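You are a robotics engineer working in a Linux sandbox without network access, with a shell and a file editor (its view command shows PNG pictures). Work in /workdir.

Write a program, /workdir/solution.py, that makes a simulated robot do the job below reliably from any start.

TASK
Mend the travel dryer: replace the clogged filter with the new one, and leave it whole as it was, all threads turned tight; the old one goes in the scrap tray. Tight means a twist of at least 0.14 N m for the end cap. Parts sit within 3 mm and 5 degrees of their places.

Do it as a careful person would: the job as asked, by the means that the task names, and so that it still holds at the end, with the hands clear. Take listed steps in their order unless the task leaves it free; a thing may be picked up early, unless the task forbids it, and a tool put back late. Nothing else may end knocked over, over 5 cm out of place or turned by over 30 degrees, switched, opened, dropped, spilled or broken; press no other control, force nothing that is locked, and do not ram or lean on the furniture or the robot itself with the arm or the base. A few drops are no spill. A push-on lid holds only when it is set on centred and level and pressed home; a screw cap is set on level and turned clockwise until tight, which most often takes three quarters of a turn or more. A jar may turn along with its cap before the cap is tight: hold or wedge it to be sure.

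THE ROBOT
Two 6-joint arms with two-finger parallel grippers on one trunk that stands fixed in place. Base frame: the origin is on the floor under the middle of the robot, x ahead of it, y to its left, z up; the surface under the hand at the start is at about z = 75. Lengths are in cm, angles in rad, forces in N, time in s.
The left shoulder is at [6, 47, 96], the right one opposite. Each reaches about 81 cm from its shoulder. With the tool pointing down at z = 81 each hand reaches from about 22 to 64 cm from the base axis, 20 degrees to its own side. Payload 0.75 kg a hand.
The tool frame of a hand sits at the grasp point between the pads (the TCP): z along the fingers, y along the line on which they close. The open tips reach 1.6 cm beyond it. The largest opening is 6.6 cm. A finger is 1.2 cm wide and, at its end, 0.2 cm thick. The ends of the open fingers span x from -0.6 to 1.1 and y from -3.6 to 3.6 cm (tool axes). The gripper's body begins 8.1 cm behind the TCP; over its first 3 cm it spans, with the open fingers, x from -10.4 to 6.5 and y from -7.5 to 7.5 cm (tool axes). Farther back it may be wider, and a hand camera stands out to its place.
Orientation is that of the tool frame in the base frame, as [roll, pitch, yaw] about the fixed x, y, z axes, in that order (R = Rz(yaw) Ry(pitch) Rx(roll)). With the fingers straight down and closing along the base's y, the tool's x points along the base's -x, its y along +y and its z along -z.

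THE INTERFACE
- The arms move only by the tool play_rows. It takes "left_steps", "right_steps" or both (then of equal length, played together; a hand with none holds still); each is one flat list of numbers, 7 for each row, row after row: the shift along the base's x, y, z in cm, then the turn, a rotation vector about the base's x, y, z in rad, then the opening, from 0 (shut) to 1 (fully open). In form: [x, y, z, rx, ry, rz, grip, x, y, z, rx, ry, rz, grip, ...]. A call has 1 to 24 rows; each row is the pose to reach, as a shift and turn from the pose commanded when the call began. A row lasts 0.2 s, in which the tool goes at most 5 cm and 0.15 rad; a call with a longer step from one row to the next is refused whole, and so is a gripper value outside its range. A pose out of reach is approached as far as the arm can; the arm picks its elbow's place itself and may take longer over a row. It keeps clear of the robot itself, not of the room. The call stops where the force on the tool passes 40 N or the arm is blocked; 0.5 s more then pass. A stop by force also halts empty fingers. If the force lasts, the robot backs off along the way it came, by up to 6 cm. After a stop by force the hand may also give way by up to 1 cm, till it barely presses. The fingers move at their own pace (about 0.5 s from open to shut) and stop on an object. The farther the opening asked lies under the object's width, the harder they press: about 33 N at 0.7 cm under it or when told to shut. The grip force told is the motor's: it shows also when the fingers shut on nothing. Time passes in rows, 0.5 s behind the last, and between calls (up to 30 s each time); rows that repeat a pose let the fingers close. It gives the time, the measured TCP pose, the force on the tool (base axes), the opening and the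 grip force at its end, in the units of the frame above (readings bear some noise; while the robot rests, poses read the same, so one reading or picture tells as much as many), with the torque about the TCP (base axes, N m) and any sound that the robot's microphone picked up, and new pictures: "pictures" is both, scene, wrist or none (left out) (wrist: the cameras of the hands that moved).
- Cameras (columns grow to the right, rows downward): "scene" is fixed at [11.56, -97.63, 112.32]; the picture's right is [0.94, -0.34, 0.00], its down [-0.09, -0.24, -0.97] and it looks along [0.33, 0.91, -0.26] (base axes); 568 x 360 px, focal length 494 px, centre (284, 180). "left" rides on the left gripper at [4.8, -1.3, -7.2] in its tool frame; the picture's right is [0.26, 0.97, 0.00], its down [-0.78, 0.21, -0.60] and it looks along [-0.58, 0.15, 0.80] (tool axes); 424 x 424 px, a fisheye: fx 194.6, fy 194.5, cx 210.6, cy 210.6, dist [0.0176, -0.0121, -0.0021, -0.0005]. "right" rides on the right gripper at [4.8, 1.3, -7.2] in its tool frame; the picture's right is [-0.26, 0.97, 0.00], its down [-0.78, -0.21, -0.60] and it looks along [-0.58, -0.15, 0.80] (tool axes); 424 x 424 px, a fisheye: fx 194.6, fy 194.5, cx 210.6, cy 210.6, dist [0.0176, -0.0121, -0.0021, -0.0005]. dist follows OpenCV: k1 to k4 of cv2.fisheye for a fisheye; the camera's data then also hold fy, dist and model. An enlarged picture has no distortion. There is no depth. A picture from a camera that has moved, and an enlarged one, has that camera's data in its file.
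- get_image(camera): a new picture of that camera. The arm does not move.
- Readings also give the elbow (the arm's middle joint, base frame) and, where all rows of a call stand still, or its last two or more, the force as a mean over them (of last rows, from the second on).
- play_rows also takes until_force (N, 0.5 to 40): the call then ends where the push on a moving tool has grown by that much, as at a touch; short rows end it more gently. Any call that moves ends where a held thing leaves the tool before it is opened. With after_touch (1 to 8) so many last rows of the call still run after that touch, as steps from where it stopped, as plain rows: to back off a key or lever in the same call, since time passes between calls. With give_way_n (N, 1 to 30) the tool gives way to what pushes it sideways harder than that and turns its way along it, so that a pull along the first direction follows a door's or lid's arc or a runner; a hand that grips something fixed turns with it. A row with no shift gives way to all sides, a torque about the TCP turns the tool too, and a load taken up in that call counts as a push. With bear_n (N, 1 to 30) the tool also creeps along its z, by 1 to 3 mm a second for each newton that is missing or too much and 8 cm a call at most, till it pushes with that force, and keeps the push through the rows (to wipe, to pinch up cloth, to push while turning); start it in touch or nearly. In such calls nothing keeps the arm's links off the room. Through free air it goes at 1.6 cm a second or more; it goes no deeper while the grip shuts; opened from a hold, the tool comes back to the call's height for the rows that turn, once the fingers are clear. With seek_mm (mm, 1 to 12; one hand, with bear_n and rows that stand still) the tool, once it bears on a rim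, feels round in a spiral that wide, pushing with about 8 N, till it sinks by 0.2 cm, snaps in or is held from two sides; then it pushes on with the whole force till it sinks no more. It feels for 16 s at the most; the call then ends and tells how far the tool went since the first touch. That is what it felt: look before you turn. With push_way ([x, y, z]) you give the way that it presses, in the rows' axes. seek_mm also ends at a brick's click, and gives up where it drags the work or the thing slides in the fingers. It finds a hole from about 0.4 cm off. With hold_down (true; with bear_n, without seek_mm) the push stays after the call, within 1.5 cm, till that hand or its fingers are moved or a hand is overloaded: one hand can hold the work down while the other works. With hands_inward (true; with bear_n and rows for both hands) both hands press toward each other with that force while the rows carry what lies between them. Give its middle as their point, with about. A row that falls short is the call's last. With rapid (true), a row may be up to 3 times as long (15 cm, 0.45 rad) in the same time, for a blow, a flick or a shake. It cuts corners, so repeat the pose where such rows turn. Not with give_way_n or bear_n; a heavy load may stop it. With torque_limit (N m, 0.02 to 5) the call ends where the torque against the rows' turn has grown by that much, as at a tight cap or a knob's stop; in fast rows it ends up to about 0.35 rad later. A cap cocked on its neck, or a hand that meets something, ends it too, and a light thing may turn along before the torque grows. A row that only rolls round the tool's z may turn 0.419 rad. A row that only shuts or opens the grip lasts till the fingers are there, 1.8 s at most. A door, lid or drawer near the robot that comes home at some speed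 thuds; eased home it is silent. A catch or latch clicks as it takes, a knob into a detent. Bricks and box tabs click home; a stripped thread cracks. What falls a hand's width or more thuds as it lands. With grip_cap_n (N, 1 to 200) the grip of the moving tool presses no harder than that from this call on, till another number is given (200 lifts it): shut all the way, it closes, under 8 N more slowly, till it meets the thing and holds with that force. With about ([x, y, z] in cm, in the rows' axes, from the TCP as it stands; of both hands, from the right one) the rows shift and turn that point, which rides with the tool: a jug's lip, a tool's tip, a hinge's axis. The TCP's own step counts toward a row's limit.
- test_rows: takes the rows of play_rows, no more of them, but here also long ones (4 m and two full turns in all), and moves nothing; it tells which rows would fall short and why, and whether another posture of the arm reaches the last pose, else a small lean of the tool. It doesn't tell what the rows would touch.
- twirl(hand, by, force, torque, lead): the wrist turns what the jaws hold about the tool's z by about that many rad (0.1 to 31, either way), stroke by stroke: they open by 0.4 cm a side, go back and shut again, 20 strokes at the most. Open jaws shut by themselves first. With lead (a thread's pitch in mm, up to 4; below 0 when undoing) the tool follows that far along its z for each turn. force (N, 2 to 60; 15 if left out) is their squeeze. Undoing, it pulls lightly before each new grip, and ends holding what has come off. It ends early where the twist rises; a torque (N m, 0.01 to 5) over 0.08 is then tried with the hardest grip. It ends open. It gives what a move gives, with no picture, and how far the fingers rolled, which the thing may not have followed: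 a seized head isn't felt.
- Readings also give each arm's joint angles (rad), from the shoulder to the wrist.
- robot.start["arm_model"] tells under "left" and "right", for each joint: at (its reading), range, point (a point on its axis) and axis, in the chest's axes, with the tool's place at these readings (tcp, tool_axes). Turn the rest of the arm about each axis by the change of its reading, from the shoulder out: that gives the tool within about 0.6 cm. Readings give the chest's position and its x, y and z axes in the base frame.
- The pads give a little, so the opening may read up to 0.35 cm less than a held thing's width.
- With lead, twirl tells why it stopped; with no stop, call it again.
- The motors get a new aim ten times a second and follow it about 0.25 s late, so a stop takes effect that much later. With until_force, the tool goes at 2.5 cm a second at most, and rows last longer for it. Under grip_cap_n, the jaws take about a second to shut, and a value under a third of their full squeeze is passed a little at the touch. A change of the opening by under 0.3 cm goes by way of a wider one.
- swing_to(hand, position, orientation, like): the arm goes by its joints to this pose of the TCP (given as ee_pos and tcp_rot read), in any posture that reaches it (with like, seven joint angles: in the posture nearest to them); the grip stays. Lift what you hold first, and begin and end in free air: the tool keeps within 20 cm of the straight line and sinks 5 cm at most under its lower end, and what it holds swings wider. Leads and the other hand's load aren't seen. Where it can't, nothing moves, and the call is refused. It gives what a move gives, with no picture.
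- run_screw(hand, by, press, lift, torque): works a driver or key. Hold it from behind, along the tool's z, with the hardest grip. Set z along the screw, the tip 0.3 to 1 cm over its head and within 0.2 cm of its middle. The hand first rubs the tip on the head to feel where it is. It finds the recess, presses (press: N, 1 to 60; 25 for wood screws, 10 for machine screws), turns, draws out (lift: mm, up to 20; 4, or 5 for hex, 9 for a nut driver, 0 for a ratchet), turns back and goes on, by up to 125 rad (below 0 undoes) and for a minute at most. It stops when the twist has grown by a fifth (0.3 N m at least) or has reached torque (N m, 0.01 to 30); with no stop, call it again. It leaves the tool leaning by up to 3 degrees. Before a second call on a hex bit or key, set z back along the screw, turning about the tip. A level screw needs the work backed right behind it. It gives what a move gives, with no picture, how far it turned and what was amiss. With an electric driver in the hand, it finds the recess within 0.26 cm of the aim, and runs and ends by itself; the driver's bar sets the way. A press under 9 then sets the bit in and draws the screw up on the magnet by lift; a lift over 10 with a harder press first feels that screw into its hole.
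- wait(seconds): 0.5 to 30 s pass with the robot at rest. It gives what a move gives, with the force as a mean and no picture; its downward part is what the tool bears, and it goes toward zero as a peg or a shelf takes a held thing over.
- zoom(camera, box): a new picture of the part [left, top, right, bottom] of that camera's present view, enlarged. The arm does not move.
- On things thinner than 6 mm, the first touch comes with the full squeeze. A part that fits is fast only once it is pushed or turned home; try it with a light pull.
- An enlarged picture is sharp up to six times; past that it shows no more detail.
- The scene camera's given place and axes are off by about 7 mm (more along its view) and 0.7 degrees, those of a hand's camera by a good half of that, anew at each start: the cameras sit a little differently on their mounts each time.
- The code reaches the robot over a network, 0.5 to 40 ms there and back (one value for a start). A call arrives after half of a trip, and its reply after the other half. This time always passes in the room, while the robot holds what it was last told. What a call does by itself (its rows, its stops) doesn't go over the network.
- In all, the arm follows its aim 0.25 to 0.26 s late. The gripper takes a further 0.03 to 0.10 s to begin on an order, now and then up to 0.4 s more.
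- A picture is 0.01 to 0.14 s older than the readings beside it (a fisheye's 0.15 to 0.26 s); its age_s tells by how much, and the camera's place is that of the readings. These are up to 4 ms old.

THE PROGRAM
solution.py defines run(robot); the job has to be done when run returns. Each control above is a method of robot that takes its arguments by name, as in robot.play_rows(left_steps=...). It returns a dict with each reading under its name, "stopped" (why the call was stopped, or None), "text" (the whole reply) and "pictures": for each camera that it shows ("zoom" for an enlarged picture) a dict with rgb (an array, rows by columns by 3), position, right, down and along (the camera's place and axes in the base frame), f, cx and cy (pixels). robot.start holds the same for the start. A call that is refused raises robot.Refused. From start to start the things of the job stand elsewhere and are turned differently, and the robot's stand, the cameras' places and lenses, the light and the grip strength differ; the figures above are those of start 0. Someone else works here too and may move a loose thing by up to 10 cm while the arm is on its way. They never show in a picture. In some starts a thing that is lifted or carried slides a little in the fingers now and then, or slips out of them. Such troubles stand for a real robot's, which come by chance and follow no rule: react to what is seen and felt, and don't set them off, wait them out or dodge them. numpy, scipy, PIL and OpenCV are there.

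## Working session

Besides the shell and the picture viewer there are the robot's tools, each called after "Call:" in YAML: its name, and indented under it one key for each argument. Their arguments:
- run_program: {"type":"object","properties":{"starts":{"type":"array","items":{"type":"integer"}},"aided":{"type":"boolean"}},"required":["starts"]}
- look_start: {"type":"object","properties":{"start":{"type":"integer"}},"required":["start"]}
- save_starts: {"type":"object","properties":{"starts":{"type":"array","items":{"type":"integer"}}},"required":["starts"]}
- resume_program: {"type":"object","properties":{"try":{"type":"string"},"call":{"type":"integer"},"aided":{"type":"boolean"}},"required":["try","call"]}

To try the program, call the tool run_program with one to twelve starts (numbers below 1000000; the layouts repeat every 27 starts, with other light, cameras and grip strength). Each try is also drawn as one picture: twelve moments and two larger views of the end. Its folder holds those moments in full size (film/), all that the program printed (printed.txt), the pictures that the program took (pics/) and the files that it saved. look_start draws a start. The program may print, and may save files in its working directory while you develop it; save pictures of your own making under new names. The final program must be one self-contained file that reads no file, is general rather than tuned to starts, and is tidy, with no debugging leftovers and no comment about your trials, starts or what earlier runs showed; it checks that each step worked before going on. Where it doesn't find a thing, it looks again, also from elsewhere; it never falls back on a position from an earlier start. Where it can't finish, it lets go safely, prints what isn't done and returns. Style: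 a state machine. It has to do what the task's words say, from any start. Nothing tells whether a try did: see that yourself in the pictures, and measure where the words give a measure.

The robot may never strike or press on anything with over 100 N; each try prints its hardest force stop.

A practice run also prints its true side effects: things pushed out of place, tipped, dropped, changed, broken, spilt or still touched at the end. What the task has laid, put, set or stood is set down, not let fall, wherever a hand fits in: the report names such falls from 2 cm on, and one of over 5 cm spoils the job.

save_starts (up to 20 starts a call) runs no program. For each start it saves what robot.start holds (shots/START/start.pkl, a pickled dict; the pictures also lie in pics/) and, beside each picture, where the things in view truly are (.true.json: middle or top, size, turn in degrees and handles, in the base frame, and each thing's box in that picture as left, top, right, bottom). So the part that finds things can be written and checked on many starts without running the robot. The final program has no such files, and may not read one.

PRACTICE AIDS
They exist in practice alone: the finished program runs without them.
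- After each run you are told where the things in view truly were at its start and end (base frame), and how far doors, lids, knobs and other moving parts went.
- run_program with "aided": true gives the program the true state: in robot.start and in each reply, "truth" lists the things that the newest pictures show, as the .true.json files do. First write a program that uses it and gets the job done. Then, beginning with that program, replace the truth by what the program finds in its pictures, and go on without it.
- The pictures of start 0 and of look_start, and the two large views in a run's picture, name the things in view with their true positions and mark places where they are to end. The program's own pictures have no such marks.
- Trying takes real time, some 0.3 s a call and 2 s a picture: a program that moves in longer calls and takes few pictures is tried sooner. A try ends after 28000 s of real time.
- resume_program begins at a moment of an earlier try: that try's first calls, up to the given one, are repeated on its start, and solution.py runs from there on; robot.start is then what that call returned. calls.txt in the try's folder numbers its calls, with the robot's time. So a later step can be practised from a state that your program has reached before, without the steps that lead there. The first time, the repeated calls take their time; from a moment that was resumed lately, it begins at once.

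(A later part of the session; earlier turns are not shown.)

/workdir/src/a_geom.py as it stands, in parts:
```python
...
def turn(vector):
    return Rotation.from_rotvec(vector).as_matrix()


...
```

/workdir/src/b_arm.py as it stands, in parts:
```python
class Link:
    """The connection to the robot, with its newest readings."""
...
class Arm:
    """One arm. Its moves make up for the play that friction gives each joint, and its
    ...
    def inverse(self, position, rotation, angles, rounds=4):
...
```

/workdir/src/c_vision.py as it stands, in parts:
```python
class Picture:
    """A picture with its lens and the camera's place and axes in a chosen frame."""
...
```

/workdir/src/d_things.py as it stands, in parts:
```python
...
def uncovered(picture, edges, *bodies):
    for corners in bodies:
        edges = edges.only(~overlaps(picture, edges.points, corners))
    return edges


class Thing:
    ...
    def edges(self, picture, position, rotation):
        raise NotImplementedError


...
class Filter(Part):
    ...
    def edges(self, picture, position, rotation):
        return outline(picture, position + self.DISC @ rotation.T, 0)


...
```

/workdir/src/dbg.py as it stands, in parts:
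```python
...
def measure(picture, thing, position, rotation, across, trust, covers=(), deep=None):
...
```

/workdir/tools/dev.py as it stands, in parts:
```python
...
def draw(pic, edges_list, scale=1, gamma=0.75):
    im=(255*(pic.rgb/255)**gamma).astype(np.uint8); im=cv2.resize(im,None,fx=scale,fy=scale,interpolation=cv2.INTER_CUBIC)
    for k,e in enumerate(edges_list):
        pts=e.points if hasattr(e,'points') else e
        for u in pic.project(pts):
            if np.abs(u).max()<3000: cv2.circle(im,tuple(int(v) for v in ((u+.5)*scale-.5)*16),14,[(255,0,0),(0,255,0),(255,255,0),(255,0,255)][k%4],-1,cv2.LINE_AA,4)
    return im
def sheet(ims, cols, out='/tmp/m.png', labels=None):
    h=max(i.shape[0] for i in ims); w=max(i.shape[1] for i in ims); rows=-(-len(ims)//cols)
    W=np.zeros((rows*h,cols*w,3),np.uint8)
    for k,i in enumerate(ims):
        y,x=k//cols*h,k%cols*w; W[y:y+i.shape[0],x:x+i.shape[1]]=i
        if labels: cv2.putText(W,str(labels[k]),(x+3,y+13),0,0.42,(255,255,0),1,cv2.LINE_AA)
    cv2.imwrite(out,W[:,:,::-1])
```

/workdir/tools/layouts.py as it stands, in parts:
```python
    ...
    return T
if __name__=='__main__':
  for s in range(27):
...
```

```bash
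cd /workdir; ls runs; r=$(ls -d runs/* | tail -1); ls $r $r/pics | head -150 | tr '\n' ' '; sed -n '/^insert_new_filter/,$p' $r/printed.txt | cut -c1-260
```

```text
003_start0
004_start0
005_start0
006_start0
007_start1
007_start2
008_start0
009_start1
010_start3
011_start3
012_start3
013_start3
014_start3
015_start3
016_start2
016_start6
017_start3
017_start9
018_start4
runs/018_start4: calls.txt film film.png log.pkl pics printed.txt solution.py  runs/018_start4/pics: 000_left.json 000_left.png 000_right.json 000_right.png 000_scene.json 000_scene.png 002_zoom.json 002_zoom.png 006_zoom.json 006_zoom.png 009_left.json 009_left.png 010_zoom.json 010_zoom.png 011_zoom.json 011_zoom.png 012_zoom.json 012_zoom.png 014_left.json 014_left.png 015_zoom.json 015_zoom.png 016_zoom.json 016_zoom.png 017_zoom.json 017_zoom.png 020_left.json 020_left.png 021_zoom.json 021_zoom.png 022_left.json 022_left.png 025_zoom.json 025_zoom.png 028_zoom.json 028_zoom.png 034_zoom.json 034_zoom.png 039_zoom.json 039_zoom.png 043_zoom.json 043_zoom.png 047_zoom.json 047_zoom.png 050_zoom.json 050_zoom.png 054_zoom.json 054_zoom.png 074_zoom.json 074_zoom.png 078_zoom.json 078_zoom.png 098_zoom.json 098_zoom.png 101_zoom.json 101_zoom.png 111_right.json 111_right.png 116_right.json 116_right.png 122_zoom.json 122_zoom.png 130_zoom.json 130_zoom.png 133_zoom.json 133_zoom.png 137_zoom.json 137_zoom.png 140_zoom.json 140_zoom.png 143_zoom.json 143_zoom.png 148_zoom.json 148_zoom.png 153_zoom.json 153_zoom.png 160_zoom.json 160_zoom.png 168_right.json 168_right.png 171_zoom.json 171_zoom.png 174_zoom.json 174_zoom.png 177_zoom.json 177_zoom.png 180_zoom.json 180_zoom.png 183_right.json 183_right.png 185_zoom.json 185_zoom.png 192_zoom.json 192_zoom.png 198_zoom.json 198_zoom.png 200_zoom.json 200_zoom.png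 206_left.json 206_left.png 207_zoom.json 207_zoom.png 209_zoom.json 209_zoom.png 212_zoom.json 212_zoom.png 214_zoom.json 214_zoom.png 217_zoom.json 217_zoom.png 223_zoom.json 223_zoom.png 224_zoom.json 224_zoom.png 227_zoom.json 227_zoom.png 230_zoom.json 230_zoom.png 233_zoom.json 233_zoom.png 239_zoom.json 239_zoom.png 241_left.json 241_left.png 242_zoom.json 242_zoom.png 244_zoom.json 244_zoom.png 247_zoom.json 247_zoom.png 251_zoom.json 251_zoom.png 253_zoom.json 253_zoom.png 258_zoom.json 258_zoom.png 259_zoom.json 259_zoom.png 262_zoom.json 262_zoom.png insert_new_filter #161 t=270
hold #161 t=270
    #164 t=280 r swing_to p=[38.62 -7.64 95.84] F=[-6.4, -3.7, 1.3] T=[-0.08, 0.08, 0.12] w=6.6 gf=0.1 j6=-2.039 
  #166 see dryer: [30.87  9.63 91.77] d=[-0.1   0.81 -0.36] tilt=[-6.2 -2.3] share=0.63 yaw=-65 true [32.9, 5.5, 83.4] yaw -66.0 tilt 0
    lean right [-3.7  8.4  0. ] [30.36  9.44 92.05]
  #168 see dryer: [30.72  9.2  92.32] d=[ 0.36 -0.24  0.27] tilt=[ 1.5 -1.3] share=0.57 yaw=-64 true [32.9, 5.5, 83.4] yaw -66.0 tilt 0
    lean right [-5.   6.9 -0.1] [30.76  9.17 91.93]
    #171 t=289 r {'grip_cap_n': 200} p=[35.66 -0.95 87.57] F=[-1.7, -1.3, 0.9] T=[-0.25, 0.08, 0.0] w=3.01 gf=25.3 j6=-2.356 
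find_part #171 t=289 new filter
  #174 see new filter: [37.67 31.1  77.82] d=[ 0.04 -0.04 -0.18] tilt=[ 2.6 -0.5] share=1.00 true [37.3, 31.8, 76.5] yaw 52.0 tilt 0
  #176 see new filter: [37.31 31.69 77.73] d=[ 0.05  0.01 -0.09] tilt=[3.3 1.9] share=1.00 true [37.3, 31.8, 76.5] yaw 52.0 tilt 0
    lean left [ 1.2 -3.1 -0. ] [37.71 31.93 77.76]
  #179 see new filter: [37.58 31.88 77.74] d=[-0.13 -0.05 -0.02] tilt=[-0.5 -0.9] share=0.84 true [37.3, 31.8, 76.5] yaw 52.0 tilt 0
  #181 see new filter: [37.55 31.82 77.73] d=[-0.02 -0.04 -0.01] tilt=[-0.2 -0.1] share=0.88 true [37.3, 31.8, 76.5] yaw 52.0 tilt 0
  #184 see new filter: [37.48 31.8  77.76] d=[-0.06 -0.02  0.03] tilt=[-0.2 -0.2] share=0.80 true [37.3, 31.8, 76.5] yaw 52.0 tilt 0
    #185 t=307 l {'grip_cap_n': 15} p=[37.53 31.87 78.2 ] F=[1.1, 0.4, 0.8] T=[-0.04, 0.06, -0.03] w=4.04 gf=13.8 j6=0.351 
put_on_dryer #186 t=309 empty neck
hold #186 t=309
  #189 see empty neck: [31.66  8.84 91.72] d=[ 0.05  0.03 -0.21] tilt=[0.8 1.5] share=0.99 true [32.8, 5.5, 83.4] yaw -68.0 tilt 0
    lean left [ 2.1 -3.4 -0. ] [31.76  9.04 91.67]
  #190 see new filter: [35.26  8.79 98.79] d=[-0.   -0.    0.03] tilt=[-0.6 -2.4] share=0.82 true [35.0, 8.7, 97.5] yaw 54.0 tilt 1
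    load True [ 0.04 -0.    0.41] [-0.4 -0.4] 4.04
  #193 see dryer's neck: [31.77  9.38 91.06] d=[ 0.01  0.34 -0.61] tilt=[0. 0.] share=0.80 true [32.8, 5.5, 83.4] yaw -68.0 tilt 0
  #196 see dryer's neck: [31.73  9.4  91.  ] d=[-0.04  0.03 -0.67] tilt=[0. 0.] share=0.76 true [32.8, 5.5, 83.4] yaw -67.0 tilt 0
  #199 see dryer's neck: [31.67  9.39 90.96] d=[-0.06 -0.01 -0.72] tilt=[0. 0.] share=0.76 true [32.8, 5.5, 83.4] yaw -67.0 tilt 0
    #200 t=333 l {'bear_n': 8, 'push_way': [0, 0, -1], 'seek_mm': 3} p=[31.4   9.31 94.05] F=[1.3, -1.3, 0.0] T=[-0.05, 0.09, -0.06] w=4.04 gf=14.1 j6=0.916 the left tool went since the first touch: [-0.43, 0.06, -0.84] | stopped in row 4 (left hand): it sank 
proud 0.3673652731388244
  #204 see new filter: [31.12  9.36 93.75] d=[-0.55 -0.03  0.48] tilt=[-11.9   2.1] share=0.80 true [31.2, 9.1, 92.6] yaw 54.0 tilt 16
put_cage_back #204 t=338
find_part #204 t=338 mesh cage
  #207 see mesh cage: [29.71 32.94 76.35] d=[ 0.08 -0.06 -0.55] tilt=[-3.1 -0.3] share=0.63 true [27.4, 31.8, 75.9] yaw -80.0 tilt 0
  #209 see mesh cage: [27.99 31.92 76.51] d=[-0.06 -0.02  0.16] tilt=[-3.8 -1.8] share=0.78 true [27.4, 31.8, 75.9] yaw -80.0 tilt 0
    lean left [ 0.3  0.3 -0.1] [27.55 31.71 76.65]
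  #212 see mesh cage: [27.5  31.9  76.74] d=[-0.05  0.18  0.09] tilt=[ 1.  -0.4] share=0.90 true [27.4, 31.8, 75.9] yaw -80.0 tilt 0
  #215 see mesh cage: [27.53 31.86 76.76] d=[ 0.   -0.02  0.01] tilt=[ 0.3 -0.1] share=0.88 true [27.4, 31.8, 75.9] yaw -80.0 tilt 0
  #217 see mesh cage: [27.56 31.87 76.76] d=[ 0.02  0.01 -0.  ] tilt=[ 0.1 -0.1] share=0.88 true [27.4, 31.8, 75.9] yaw -80.0 tilt 0
    #218 t=356 l {'grip_cap_n': 15} p=[27.55 31.91 77.  ] F=[0.4, -1.1, 0.4] T=[0.05, -0.11, 0.06] w=4.63 gf=15.2 j6=0.26 
put_on_dryer #219 t=358 new filter
hold #219 t=358
  #222 see new filter: [31.21  8.75 94.11] d=[ 0.12 -0.06  0.84] tilt=[1.  6.8] share=0.80 true [31.2, 9.1, 92.6] yaw 55.0 tilt 16
    lean left [ 6.8 -1.5 -0.1] [31.29  9.34 94.01]
  #223 see mesh cage: [36.27  9.19 98.79] d=[ 0.01  0.   -0.  ] tilt=[-0.8 -7.5] share=0.85 true [36.1, 9.1, 98.0] yaw -61.0 tilt 1
    load True [-0.04 -0.    0.25] [ 0. -0.] 4.63
  #226 see dryer's neck: [31.56  9.91 91.95] d=[ 0.26  0.57 -0.46] tilt=[-0.  0.] share=0.67 true [32.9, 5.4, 83.4] yaw -67.0 tilt 0
  #229 see dryer's neck: [31.64  9.8  91.79] d=[ 0.09 -0.11 -0.62] tilt=[-0. -0.] share=0.73 true [32.9, 5.4, 83.4] yaw -67.0 tilt 0
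  #232 see dryer's neck: [31.62  9.79 91.73] d=[-0.02 -0.01 -0.68] tilt=[-0. -0.] share=0.76 true [32.9, 5.4, 83.4] yaw -67.0 tilt 0
    #233 t=385 l {'bear_n': 8, 'push_way': [0, 0, -1], 'seek_mm': 3} p=[31.78  9.47 95.09] F=[0.4, -1.3, 2.0] T=[0.05, 0.11, -0.03] w=4.65 gf=15.2 j6=0.881 the left tool went since the first touch: [-0.02, -0.14, -0.63] | stopped in row 4 (left hand): it sank 
proud 0.5316312995480019
  #238 see mesh cage: [31.03  9.86 94.02] d=[-0.59  0.07 -0.29] tilt=[-1.4  3.6] share=0.40 true [32.0, 9.5, 94.2] yaw -60.0 tilt 35
put_cap_back #238 t=391
find_part #238 t=391 end cap
  #241 see end cap: [32.91 27.08 77.42] d=[ 0.18 -0.11 -0.98] tilt=[-0.5 -6.4] share=0.91 true [32.0, 23.5, 76.7] yaw 80.0 tilt 0
  #243 see end cap: [32.56 24.07 77.78] d=[-0.01 -0.1   0.36] tilt=[-0.5 -6.4] share=0.90 true [32.0, 23.5, 76.7] yaw 80.0 tilt 0
    lean left [ 0.4 -1.  -0. ] [32.51 23.37 78.17]
  #246 see end cap: [32.13 23.53 78.19] d=[-0.37  0.16  0.02] tilt=[-0.5 -0.3] share=0.90 true [32.0, 23.5, 76.7] yaw 80.0 tilt 0
  #249 see end cap: [32.12 23.59 78.2 ] d=[0.   0.07 0.01] tilt=[-0.1 -0.2] share=0.90 true [32.0, 23.5, 76.7] yaw 80.0 tilt 0
  #252 see end cap: [32.13 23.57 78.21] d=[ 0.01 -0.02  0.01] tilt=[-0.1  0. ] share=0.90 true [32.0, 23.5, 76.7] yaw 80.0 tilt 0
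    #253 t=411 l {'grip_cap_n': 200} p=[32.11 23.55 77.56] F=[-3.3, 3.4, 0.9] T=[-0.04, -0.1, -0.01] w=5.78 gf=25.1 j6=0.707 
put_on_dryer #254 t=413 mesh cage
hold #254 t=413
  #257 see mesh cage: [32.12  9.2  94.81] d=[ 0.09 -0.01  0.5 ] tilt=[-1.4 -2.1] share=0.44 true [32.1, 9.6, 94.1] yaw -60.0 tilt 37
  #257 see mesh cage: [31.14  8.54 92.77] d=[ 0.35 -0.   -1.54] tilt=[-0.4 -0.3] share=0.28 true [32.1, 9.6, 94.1] yaw -60.0 tilt 37
  #257 see mesh cage: [32.91  9.56 94.78] d=[-0.37 -0.31  0.46] tilt=[ 0.3 -3.1] share=0.49 true [32.1, 9.6, 94.1] yaw -60.0 tilt 37
Traceback (most recent call last):
  File "solution.py", line 1299, in run
    Job(robot).work()
    ~~~~~~~~~~~~~~~^^
  File "solution.py", line 1215, in work
    state = state()
  File "solution.py", line 1256, in g
    return f(self, *a, **k)
  File "solution.py", line 1192, in put_cap_back
    print("proud", self.put_on_dryer(CAGE))
                   ~~~~~~~~~~~~~~~~~^^^^^^
  File "solution.py", line 1256, in g
    return f(self, *a, **k)
  File "solution.py", line 1091, in put_on_dryer
    raise Trouble(f"the {beneath.name} is not where it was")
<run_path>.Trouble: the mesh cage is not where it was

cpu 18 calls 257
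```

```bash
cd /workdir; cat > tools/fits.py <<'EOF'
#!/usr/bin/env python3
"""fits.py run cols size n1 n2 ... [-r] : draws logged fits (index by call number); -r raw without overlay; -f refit with the present code"""
exec(open('/workdir/tools/dev.py').read())
THINGS={t.name:t for t in globals().values() if isinstance(t,Thing)}
def loadfits(run):
    return pickle.load(open(glob.glob(f'/workdir/runs/{run}*/log.pkl')[0],'rb'))['fits']
def pic_of(f):
    d=dict(f['data']); d['rgb']=cv2.imdecode(f['png'],1); return Picture(d,f['place'],f['axes'])
if __name__=='__main__':
    a=sys.argv[1:]; raw='-r' in a; refit='-f' in a; a=[x for x in a if x[0]!='-']
    F=loadfits(a[0]); cols=int(a[1]); size=int(a[2]); ims=[]; lab=[]
    for n in a[3:]:
        for f in F:
            if f['n']==int(n):
                p=pic_of(f); th=THINGS[f['thing']]; pos,rot,sh=f['fit']
                if refit:
                    r=measure(p,th,*f['args']); pos,rot,sh=r.position,r.rotation,r.share
                e=uncovered(p,th.edges(p,pos,rot),*f['args'][4])
                ims.append(draw(p,[] if raw else [e],size/p.rgb.shape[1])); lab.append(f"{n} {f['thing']} {sh:.2f} {np.degrees(rot[:2,2]).round(1)}")
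    sheet(ims,cols,labels=lab)
EOF
chmod +x tools/fits.py; tools/fits.py 018 4 424 174 176 181 184 189 190 199 204
```

```text
(no output)
```

View /tmp/m.png

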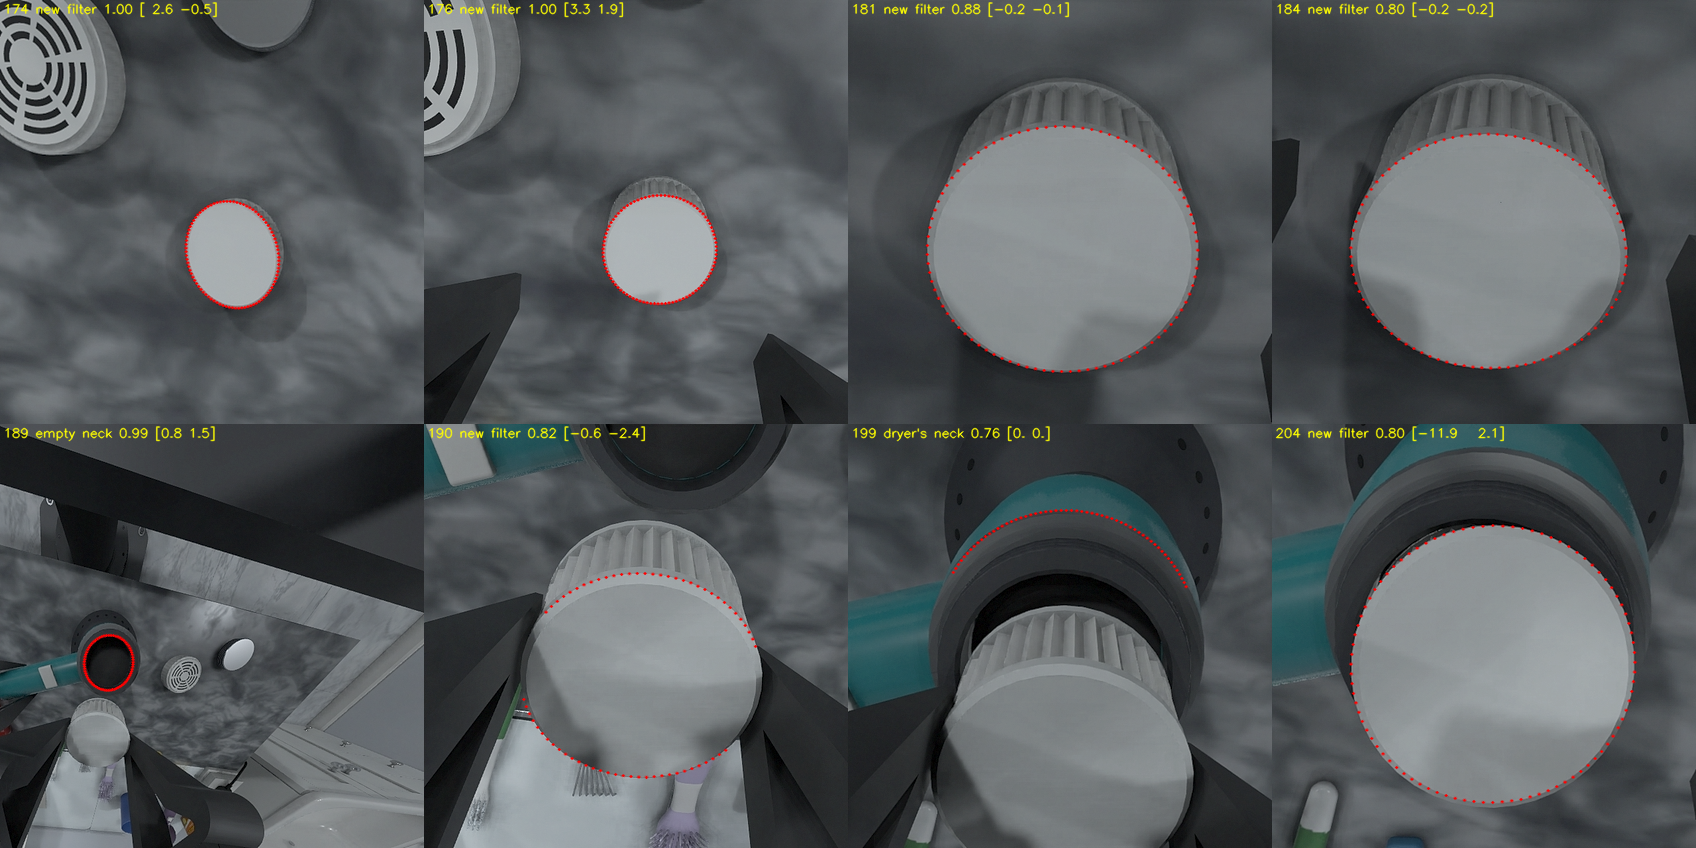

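```bash
cd /workdir; tools/fits.py 018 2 800 181 199 193 204 -r; python3 -c "
import pickle,glob
d=pickle.load(open(glob.glob('/workdir/runs/018*/log.pkl')[0],'rb'))
import numpy as np
for n,c,kw,r in d['log'][184:205]:
    print(n,c,r['left_ee_pos'],r['left_tcp_rot'],r['left_force'],r['left_torque'],r['right_ee_pos'], [ (t['centre'],t['tilt']) for t in r.get('truth',[]) if t['name']=='new filter' and 'centre' in t])
print(d['log'][199][3]['text'])
print(d['fits'][-1]['truth'])
"
```

```text
185 play_rows [37.53, 31.87, 78.2] [-3.129, -0.046, 3.096] [1.1, 0.4, 0.8] [-0.04, 0.06, -0.03] [35.68, -0.92, 87.57] [([37.3, 31.8, 76.5], 0)]
186 play_rows [37.45, 31.95, 81.02] [-3.131, -0.047, 3.094] [-0.1, 0.1, -0.7] [0.04, 0.06, -0.01] [35.68, -0.92, 87.57] [([37.2, 31.9, 79.4], 0)]
187 play_rows [37.59, 31.91, 91.88] [-3.135, -0.052, 3.094] [-1.8, 0.3, -1.3] [0.07, 0.04, -0.07] [35.69, -0.92, 87.57] [([37.4, 31.9, 90.2], 1)]
188 play_rows [35.3, 8.78, 99.2] [-3.14, -0.042, 3.14] [-5.7, 6.0, -3.1] [-0.1, 0.01, 0.03] [35.69, -0.91, 87.57] [([35.0, 8.7, 97.5], 1)]
189 zoom [35.3, 8.78, 99.2] [-3.14, -0.042, 3.14] [-5.7, 6.0, -3.1] [-0.1, 0.01, 0.03] [35.69, -0.91, 87.57] [([35.0, 8.7, 97.5], 1)]
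190 zoom [35.3, 8.78, 99.2] [-3.14, -0.042, 3.14] [-5.7, 6.0, -3.1] [-0.1, 0.01, 0.03] [35.69, -0.91, 87.57] [([35.0, 8.7, 97.5], 1)]
191 play_rows [32.07, 9.12, 96.34] [-3.096, -0.047, -3.138] [2.8, -2.4, -0.8] [-0.07, -0.01, 0.0] [35.69, -0.91, 87.57] [([31.8, 9.0, 94.6], 2)]
192 play_rows [31.8, 9.24, 96.42] [-3.105, -0.056, -3.14] [0.5, -1.5, -1.5] [-0.01, -0.05, -0.04] [35.69, -0.91, 87.57] [([31.5, 9.1, 94.7], 1)]
193 zoom [31.8, 9.24, 96.42] [-3.105, -0.056, -3.14] [0.5, -1.5, -1.5] [-0.01, -0.05, -0.04] [35.69, -0.91, 87.57] [([31.5, 9.1, 94.7], 1)]
194 play_rows [31.75, 9.26, 95.83] [-3.095, -0.051, 3.135] [3.4, -4.7, -0.7] [0.12, 0.0, 0.05] [35.69, -0.91, 87.57] [([31.5, 9.1, 94.2], 2)]
195 play_rows [31.63, 9.5, 95.63] [-3.103, -0.059, -3.14] [-2.4, 1.1, -2.7] [-0.03, 0.01, 0.07] [35.69, -0.91, 87.57] [([31.4, 9.4, 93.9], 2)]
196 zoom [31.63, 9.5, 95.63] [-3.103, -0.059, -3.14] [-2.4, 1.1, -2.7] [-0.03, 0.01, 0.07] [35.69, -0.91, 87.57] [([31.4, 9.4, 93.9], 2)]
197 play_rows [31.9, 9.37, 95.65] [-3.096, -0.047, -3.141] [-0.5, 0.6, -2.0] [-0.1, -0.05, 0.08] [35.7, -0.91, 87.57] [([31.6, 9.2, 94.0], 2)]
198 play_rows [31.72, 9.43, 95.67] [-3.098, -0.054, -3.141] [-2.6, 2.6, -2.5] [-0.04, -0.13, 0.09] [35.7, -0.9, 87.57] [([31.5, 9.3, 94.0], 2)]
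199 zoom [31.72, 9.43, 95.67] [-3.098, -0.054, -3.141] [-2.6, 2.6, -2.5] [-0.04, -0.13, 0.09] [35.7, -0.9, 87.57] [([31.5, 9.3, 94.0], 2)]
200 play_rows [31.4, 9.31, 94.05] [-3.077, -0.042, 3.133] [1.3, -1.3, 0.0] [-0.05, 0.09, -0.06] [35.86, -0.98, 87.54] [([31.2, 9.1, 92.6], 16)]
201 play_rows [31.42, 9.34, 94.06] [-3.079, -0.04, 3.133] [-0.3, 0.5, -0.4] [-0.11, 0.01, -0.02] [35.86, -0.99, 87.54] [([31.2, 9.1, 92.6], 16)]
202 play_rows [31.36, 9.31, 96.21] [-3.082, -0.049, 3.135] [2.1, -2.0, -1.2] [0.14, -0.01, 0.01] [35.86, -0.99, 87.54] [([31.2, 9.1, 92.6], 16)]
203 play_rows [31.41, 9.34, 96.22] [-3.084, -0.045, 3.134] [1.4, -1.6, -0.9] [-0.03, 0.06, -0.06] [35.86, -0.98, 87.54] [([31.2, 9.1, 92.6], 16)]
204 zoom [31.41, 9.34, 96.22] [-3.084, -0.045, 3.134] [1.4, -1.6, -0.9] [-0.03, 0.06, -0.06] [35.86, -0.98, 87.54] [([31.2, 9.1, 92.6], 16)]
205 play_rows [28.69, 37.5, 110.88] [-3.084, -0.058, -3.14] [-2.7, 0.6, -3.1] [-0.04, -0.1, 0.04] [35.86, -0.98, 87.55] [([31.2, 9.1, 92.6], 16)]
time: 332.7
left_ee_pos: [31.4, 9.31, 94.05]
left_tcp_rot: [-3.077, -0.042, 3.133]
left_force: [1.3, -1.3, 0.0]
left_mean force: [-0.74, -0.66, 8.67]
left_torque: [-0.05, 0.09, -0.06]
left_gripper_width: 4.04
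left_gripper_force: 14.1
left_joint angles: [0.946, 0.354, 0.0, 1.489, 0.077, 1.272, 0.916]
left_elbow: [15.65, 33.72, 121.98]
right_ee_pos: [35.86, -0.98, 87.54]
right_tcp_rot: [-2.775, 1.16, -0.787]
right_force: [-0.7, -0.1, 0.5]
right_mean force: [-0.1, -0.7, 0.16]
right_torque: [0.14, 0.03, -0.07]
right_gripper_width: 3.01
right_gripper_force: 24.6
right_joint angles: [0.665, 0.716, 0.0, 1.573, 1.443, 1.119, -2.36]
right_elbow: [24.95, -32.09, 114.86]
left joints allow a turn about the tool's z of: [3.84, -2.094]
the left tool went since the first touch: [-0.43, 0.06, -0.84]
chest position: [-0.01, -0.01, 96.01]
chest axes: [[1.0, 0.0, 0.0], [0.0, 1.0, 0.0], [0.0, 0.0, 1.0]]
stopped in row 4 (left hand): it sank and bears again, or is held from two sides; the commanded pose is now the measured one
{'name': 'mesh cage', 'centre': [32.1, 9.6, 94.1], 'size': [4.8, 4.8, 1.9], 'yaw': -60.0, 'tilt': 37, 'foot_top_z': [91.8, 96.5]}
```

View /tmp/m.png

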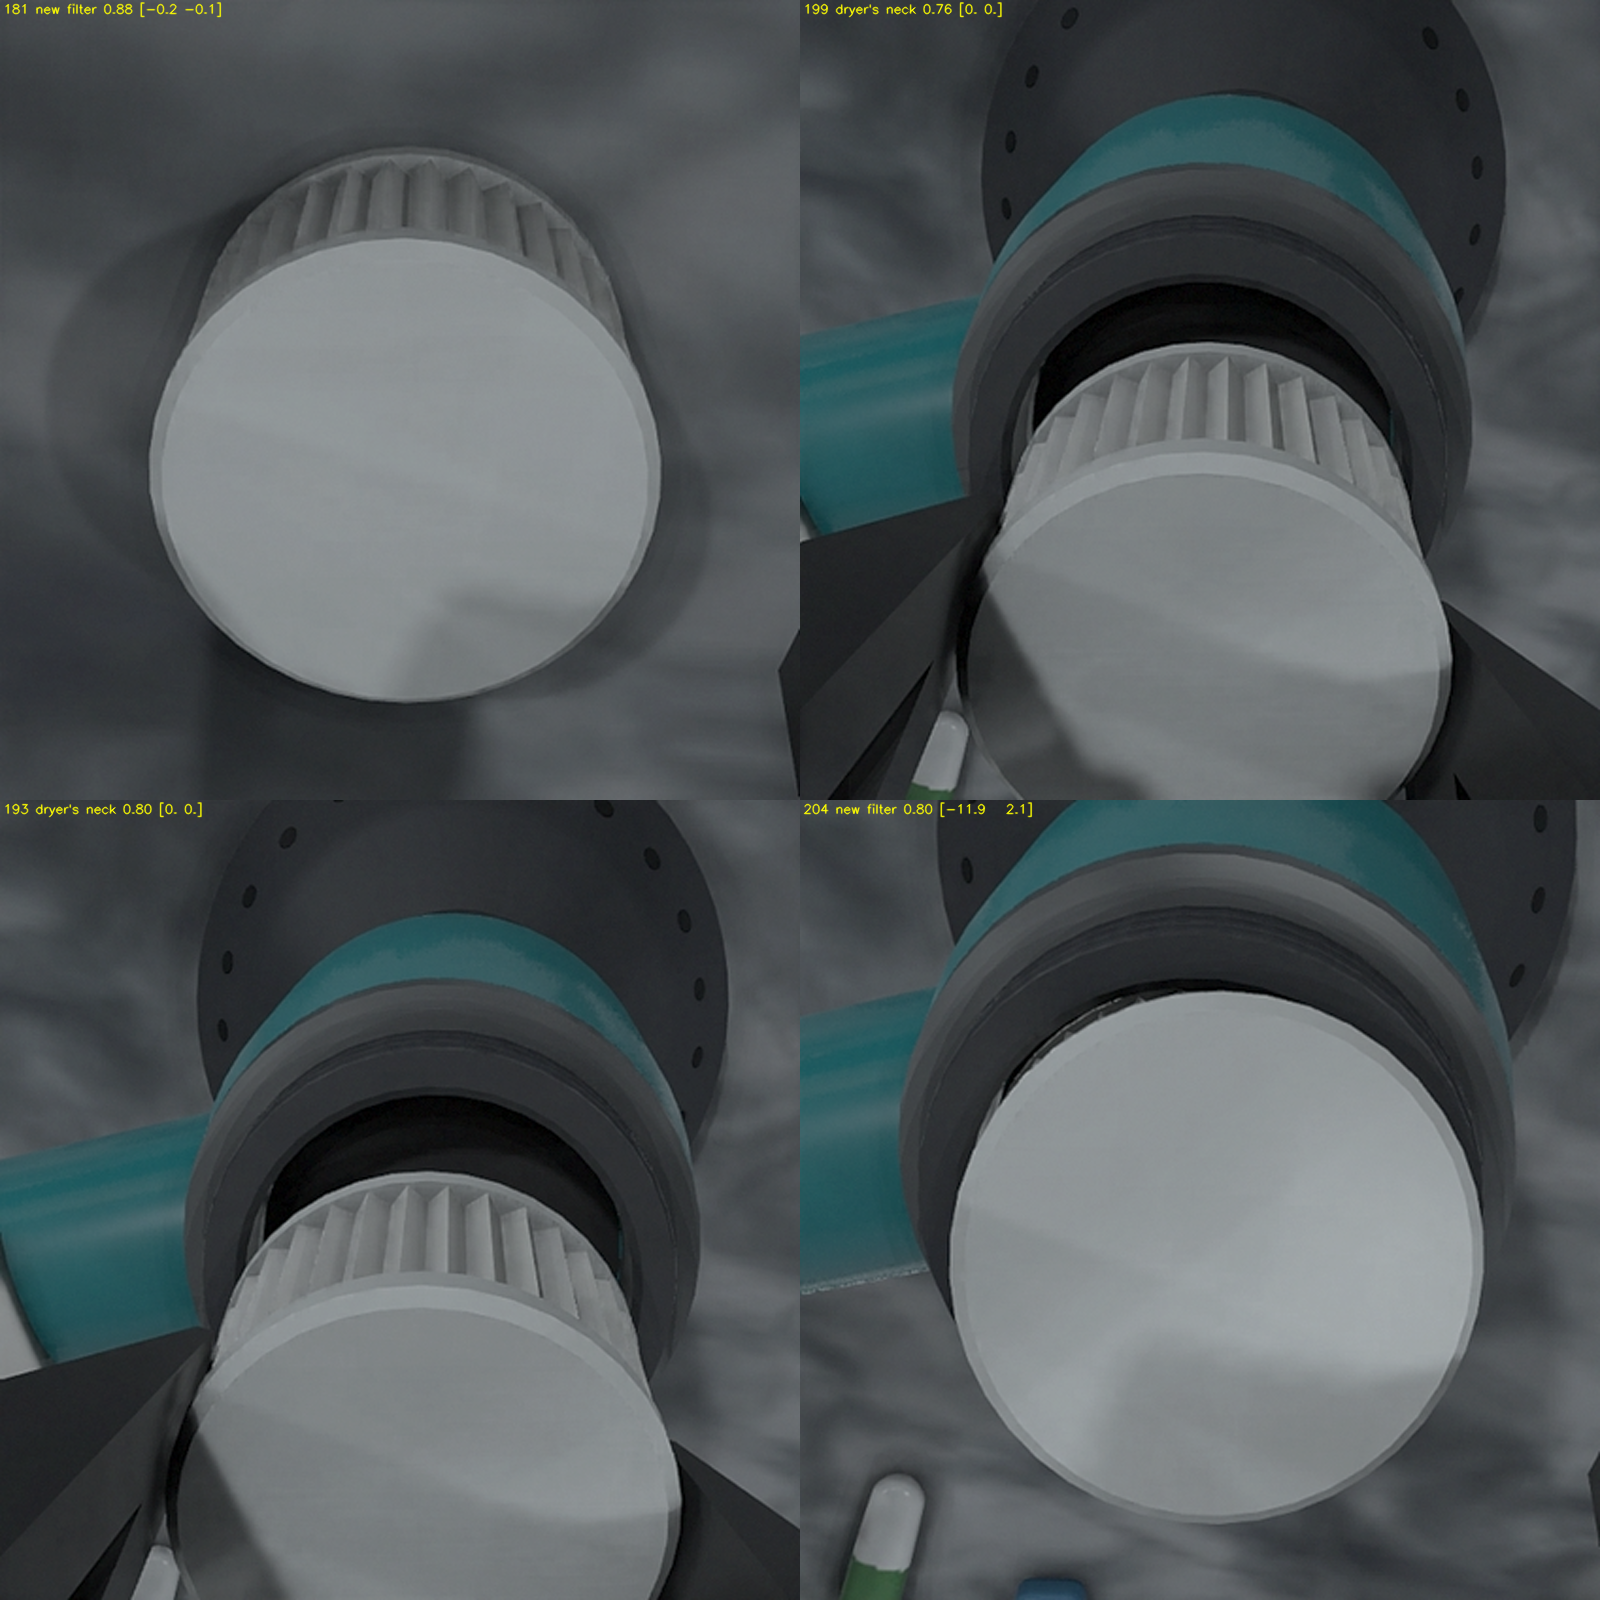

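```bash
cd /workdir; cat > /tmp/slack.py <<'EOF'
exec(open('/workdir/tools/dev.py').read())
d=pickle.load(open(glob.glob(f'/workdir/runs/{sys.argv[1]}*/log.pkl')[0],'rb'))
class R: start=d['start']
link=Link(R); arm=Arm(link,'left')
np.set_printoptions(precision=1,suppress=True,linewidth=200)
cp,cr=arm.position,arm.rotation
prev=arm.angles
for n,c,kw,r in d['log']:
    link.readings.update(r)
    if c=='play_rows' and 'left_steps' in kw:
        rows=np.array(kw['left_steps']).reshape(-1,7)
        lp,lr=cp+rows[-2,:3] if len(rows)>1 else cp,turn(rows[-2,3:6])@cr if len(rows)>1 else cr
        cp,cr=cp+rows[-1,:3],turn(rows[-1,3:6])@cr
        if r['stopped'] or 'bear_n' in kw: cp,cr=arm.position,arm.rotation; lp,lr=cp,cr
        q=arm.inverse(arm.position,arm.rotation,arm.angles,6)
        qc=arm.inverse(cp,cr,q,6); ql=arm.inverse(lp,lr,q,6)
        if int(sys.argv[2])<=n<=int(sys.argv[3]): print(n,len(rows),'moved',np.clip((q-prev)*1e3,-99,99),'lead',(ql-q)*1e3,'slack',(qc-q)*1e3,'dp',(cp-arm.position)*10, [k for k in kw if not k.endswith('steps')])
        prev=q
EOF
python3 /tmp/slack.py 018 175 234
```

```text
175 13 moved [ 99.   99.   99.  -16.2 -99.   99. ] lead [ 2.  -7.3  2.8  2.6  2.5 -3.3] slack [ -1.5 -15.9  -2.5   3.1   2.6  -7.1] dp [ 2.  -1.   6.2] []
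177 7 moved [-58.8  99.    2.8  87.3 -78.6 -99. ] lead [-3.   0.4 -9.5 -0.9  4.7 -7.3] slack [ 0.5 -8.3 -4.4 -1.6  4.7 -3.6] dp [ 2.  -0.9  3.8] []
178 5 moved [  5.1  13.2  -0.6 -10.8   7.2   3.6] lead [  1.   -3.6 -13.7   2.7   0.4   0. ] slack [ -2.5 -12.2  -8.6   3.4   0.4  -3.7] dp [ 5.1 -1.9  6. ] []
180 5 moved [  6.5  -3.2   0.2  -9.3 -12.   22.9] lead [  0.8 -23.8  -5.3   2.5   4.   -3.7] slack [ -2.6 -15.3  -8.3   3.2   4.   -7.4] dp [ 4.8 -1.7  7.1] []
182 9 moved [ -0.2  46.1   5.3   5.3 -57.3  -8.8] lead [ 2.9 -2.2  2.9 -0.  -0.7 -7.2] slack [ -0.6 -10.6  -2.5  -0.6  -0.8  -3.5] dp [ 2.9 -1.   4.2] []
183 5 moved [ 1.   5.7  6.7 -3.4 -8.2  3.2] lead [ 4.1 -2.1  0.4 -2.   3.2  1.4] slack [  0.6 -10.7  -4.9  -1.4   3.1  -2.3] dp [ 3.  -1.4  4.7] []
185 3 moved [ 0.1  0.2 -0.9 -0.9  2.   0.8] lead [  0.5 -10.9  -3.9  -0.4   1.2  -3.1] slack [  0.5 -10.9  -3.9  -0.4   1.2  -3.1] dp [ 3.  -1.5  4.6] ['grip_cap_n']
186 7 moved [ -0.2 -74.2  -8.5  -6.   84.4   4.5] lead [  0.3 -20.7 -15.1   1.2   6.8   0.8] slack [  0.6 -12.4  -9.6   1.8   6.9  -3. ] dp [ 3.8 -2.3  6.4] []
187 8 moved [  0.4 -99.  -99.  -10.2  99.   15.6] lead [  0.3 -23.  -14.3   2.9   2.2   0.1] slack [  0.2 -14.8  -8.8   3.6   2.4  -3.6] dp [ 2.4 -1.9  7.6] []
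188 13 moved [ 99.   99.  -99.    6.3  99.   99. ] lead [ -3.6 -12.1  -2.6   2.   -5.9  -4.2] slack [ -7.1 -20.8   2.6   1.4  -5.9  -7.9] dp [2.4 2.  9.2] []
191 9 moved [ 37.2 -94.2  99.   32.2 -99.   31.4] lead [  0.7 -33.1   3.7   4.4   6.6  -2.9] slack [ -2.8 -24.6  -1.2   3.9   6.4  -6.7] dp [-0.3  1.2 11.7] []
192 5 moved [ 2.3 -0.6 -1.7  1.9 14.9  0.5] lead [  2.6 -33.4 -11.6   5.8   3.6  -4.1] slack [ -0.9 -25.3  -5.5   5.3   3.4  -6.4] dp [-0.2 -0.7 13.3] []
194 5 moved [ -0.2  -4.7  27.4   2.4 -33.1 -10.6] lead [ -6.9 -33.8   4.2   5.7   1.6  -6.5] slack [ -3.4 -25.4  -0.5   4.9   1.3  -2.8] dp [ 0.4  0.5 11.8] []
195 5 moved [-1.7 -0.3  7.4  1.7  3.7  5.9] lead [ -7.5 -18.5   1.8   2.2  -4.4  -1.1] slack [ -4.  -24.5  -3.8   2.6  -4.3  -4.8] dp [ 2.2 -0.7 12.3] []
197 5 moved [ -0.7   0.2  -1.2  -5.5 -11.7  -0.9] lead [ -4.7 -29.4  -9.3   5.7   0.8  -9.6] slack [ -3.7 -25.1  -3.6   6.1   0.8  -5.8] dp [ 0.9 -0.3 12.6] []
198 5 moved [ 0.5 -1.5  1.8  4.5  5.5 -0.2] lead [ -2.5 -30.6  -4.9   5.6   0.8  -9.2] slack [ -3.8 -24.4  -5.3   4.9   0.6  -6.2] dp [ 1.4 -0.6 12.8] []
200 4 moved [  6.   -5.   63.9   4.4 -82.4  -9.1] lead [-0. -0.  0.  0.  0. -0.] slack [-0. -0.  0.  0.  0. -0.] dp [0. 0. 0.] ['bear_n', 'push_way', 'seek_mm']
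201 3 moved [ 0.5 -0.3 -0.1 -3.   0.7  1.3] lead [-0.5  0.3  0.1  3.  -0.7 -1.3] slack [-0.5  0.3  0.1  3.  -0.7 -1.3] dp [-0.2 -0.3 -0.1] []
202 8 moved [ -0.9 -12.8 -53.9   4.2  74.3   5.4] lead [  0.5 -15.2  -5.   -3.3  -1.8   2.8] slack [ 0.5 -6.7  0.3 -2.7 -1.8 -0.9] dp [0.4 0.  2.9] []
203 3 moved [ 0.6 -0.4  0.1 -4.5 -0.5  0.4] lead [-0.2 -6.3  0.2  1.8 -1.3 -1.4] slack [-0.2 -6.3  0.2  1.8 -1.3 -1.4] dp [-0.1 -0.3  2.8] []
205 15 moved [-99.  -99.   99.    2.4  99.  -99. ] lead [ -3.  -17.4  22.  -13.7 -14.6  -9.9] slack [  0.6  -9.   27.3 -13.2 -14.5  -6.1] dp [-1.7  3.2 -6. ] []
208 14 moved [ 99.   99.   99.   21.1 -99.  -99. ] lead [ 11.1  28.5   6.9 -24.2 -25.1  21. ] slack [  7.5  19.3   2.  -24.8 -24.8  24.7] dp [ 1.9  0.9 -6. ] []
210 7 moved [ 99.   71.9  89.6 -96.  -99.   99. ] lead [ 13.5  43.   -1.5 -35.8 -22.4  40.5] slack [  9.9  33.9  -6.4 -35.5 -22.4  37. ] dp [ 1.9 -0.2 -7.9] []
211 5 moved [ 5.4 10.6 -2.4  1.9  2.  -2.2] lead [ 10.3  41.8 -14.3 -34.5 -24.7  32. ] slack [  6.9  33.2  -8.9 -35.2 -25.   35.8] dp [ 3.8 -0.6 -7.4] []
213 5 moved [ -7.1  -0.8  -9.4   4.6  11.6 -11. ] lead [  0.7  23.2 -10.5 -32.8 -23.7  29.8] slack [  4.2  32.   -5.6 -33.4 -23.4  33.4] dp [ 2.8  0.9 -7.6] []
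214 5 moved [-1.8 -3.1  3.9 -3.6 -0.2  1.2] lead [ -0.2  25.7  -1.  -28.5 -21.9  27. ] slack [  3.2  34.2  -6.4 -28.9 -21.6  30.7] dp [ 2.4  0.9 -8. ] []
216 9 moved [ -3.8  91.9   1.5   7.1 -82.8  -8.2] lead [  2.4  40.8  -3.4 -32.5 -21.4  34.5] slack [  5.8  31.7  -7.9 -33.  -21.3  38.2] dp [ 2.3  0.1 -7.4] []
218 3 moved [ -2.5  -0.9   1.1   9.9  -2.4 -11.2] lead [  8.3  32.6  -8.9 -42.9 -18.9  49.4] slack [  8.3  32.6  -8.9 -42.9 -18.9  49.4] dp [ 2.3  0.4 -7.5] ['grip_cap_n']
219 7 moved [ -0.7 -99.  -10.8 -12.6  99.   14.9] lead [ 15.8  20.5  -9.3 -35.1 -21.7  43.8] slack [ 12.4  29.3  -4.3 -34.2 -21.7  39.9] dp [ 1.5 -0.5 -7.1] []
220 10 moved [  0.8 -99.  -99.   -4.2  99.    3.9] lead [ 11.7   4.3  -0.  -19.4 -15.2  22.4] slack [ 11.6  13.2   5.  -18.6 -15.2  18.6] dp [ 1.6 -0.6 -4.9] []
221 13 moved [ 99.   99.  -99.   -1.1  99.   99. ] lead [ 1.5  4.1  5.5 -3.  -7.6  4.2] slack [-1.9 -4.8 11.1 -3.7 -7.9  0.6] dp [ 0.7  1.8 -1. ] []
224 10 moved [ 42.2 -99.   99.   85.3 -99.   27.7] lead [  3.3 -19.1  17.6   4.3  -4.5   1.7] slack [ -0.2 -10.4  12.4   3.7  -4.6  -2.1] dp [-1.9  1.6  1. ] []
225 5 moved [ 0.5 -9.   8.1  9.7  6.8 -2.7] lead [  4.7 -16.8  12.9   1.8  -9.4  -6. ] slack [ 1.2 -8.2  7.9  1.2 -9.5 -2.3] dp [-0.7 -0.2  1.4] []
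227 6 moved [-14.4  -1.   30.    3.  -43.2 -18.9] lead [  0.7 -17.3  14.8  -2.5  -2.4  -3.5] slack [ 4.3 -8.7  9.8 -2.2 -2.5  0.3] dp [-2.5  0.9  0.9] []
228 5 moved [ 6.6 -0.6  0.8 -3.1  8.6  7.9] lead [  4.4 -12.7  15.7  -3.2  -4.1  -1.2] slack [ 0.8 -8.6 10.6 -2.6 -4.1 -5. ] dp [-1.1  1.8  0.6] []
230 5 moved [-0.3  0.1 -1.7 -0.6  5.3 -7. ] lead [-6.   4.6  1.5 -2.8 -8.9 -6.9] slack [-2.5 -4.1  6.6 -2.5 -8.9 -3.2] dp [ 1.3  1.  -0.1] []
231 5 moved [-2.6  3.4 -1.8 -2.9 -6.4  2.5] lead [-6.6  5.9 -0.9  0.6 -7.2 -0. ] slack [-3.1 -2.9  4.4  0.5 -7.3 -3.8] dp [1.3 0.6 0.1] []
233 4 moved [ -3.5   1.1  58.8  16.7 -99.  -23. ] lead [ 0.  0.  0. -0. -0.  0.] slack [ 0.  0.  0. -0. -0.  0.] dp [0. 0. 0.] ['bear_n', 'push_way', 'seek_mm']
234 3 moved [ 0.4  0.2 -0.6 -3.1  0.6  1.4] lead [-0.4 -0.2  0.6  3.1 -0.6 -1.4] slack [-0.4 -0.2  0.6  3.1 -0.6 -1.4] dp [-0.3 -0.2  0. ] []
```

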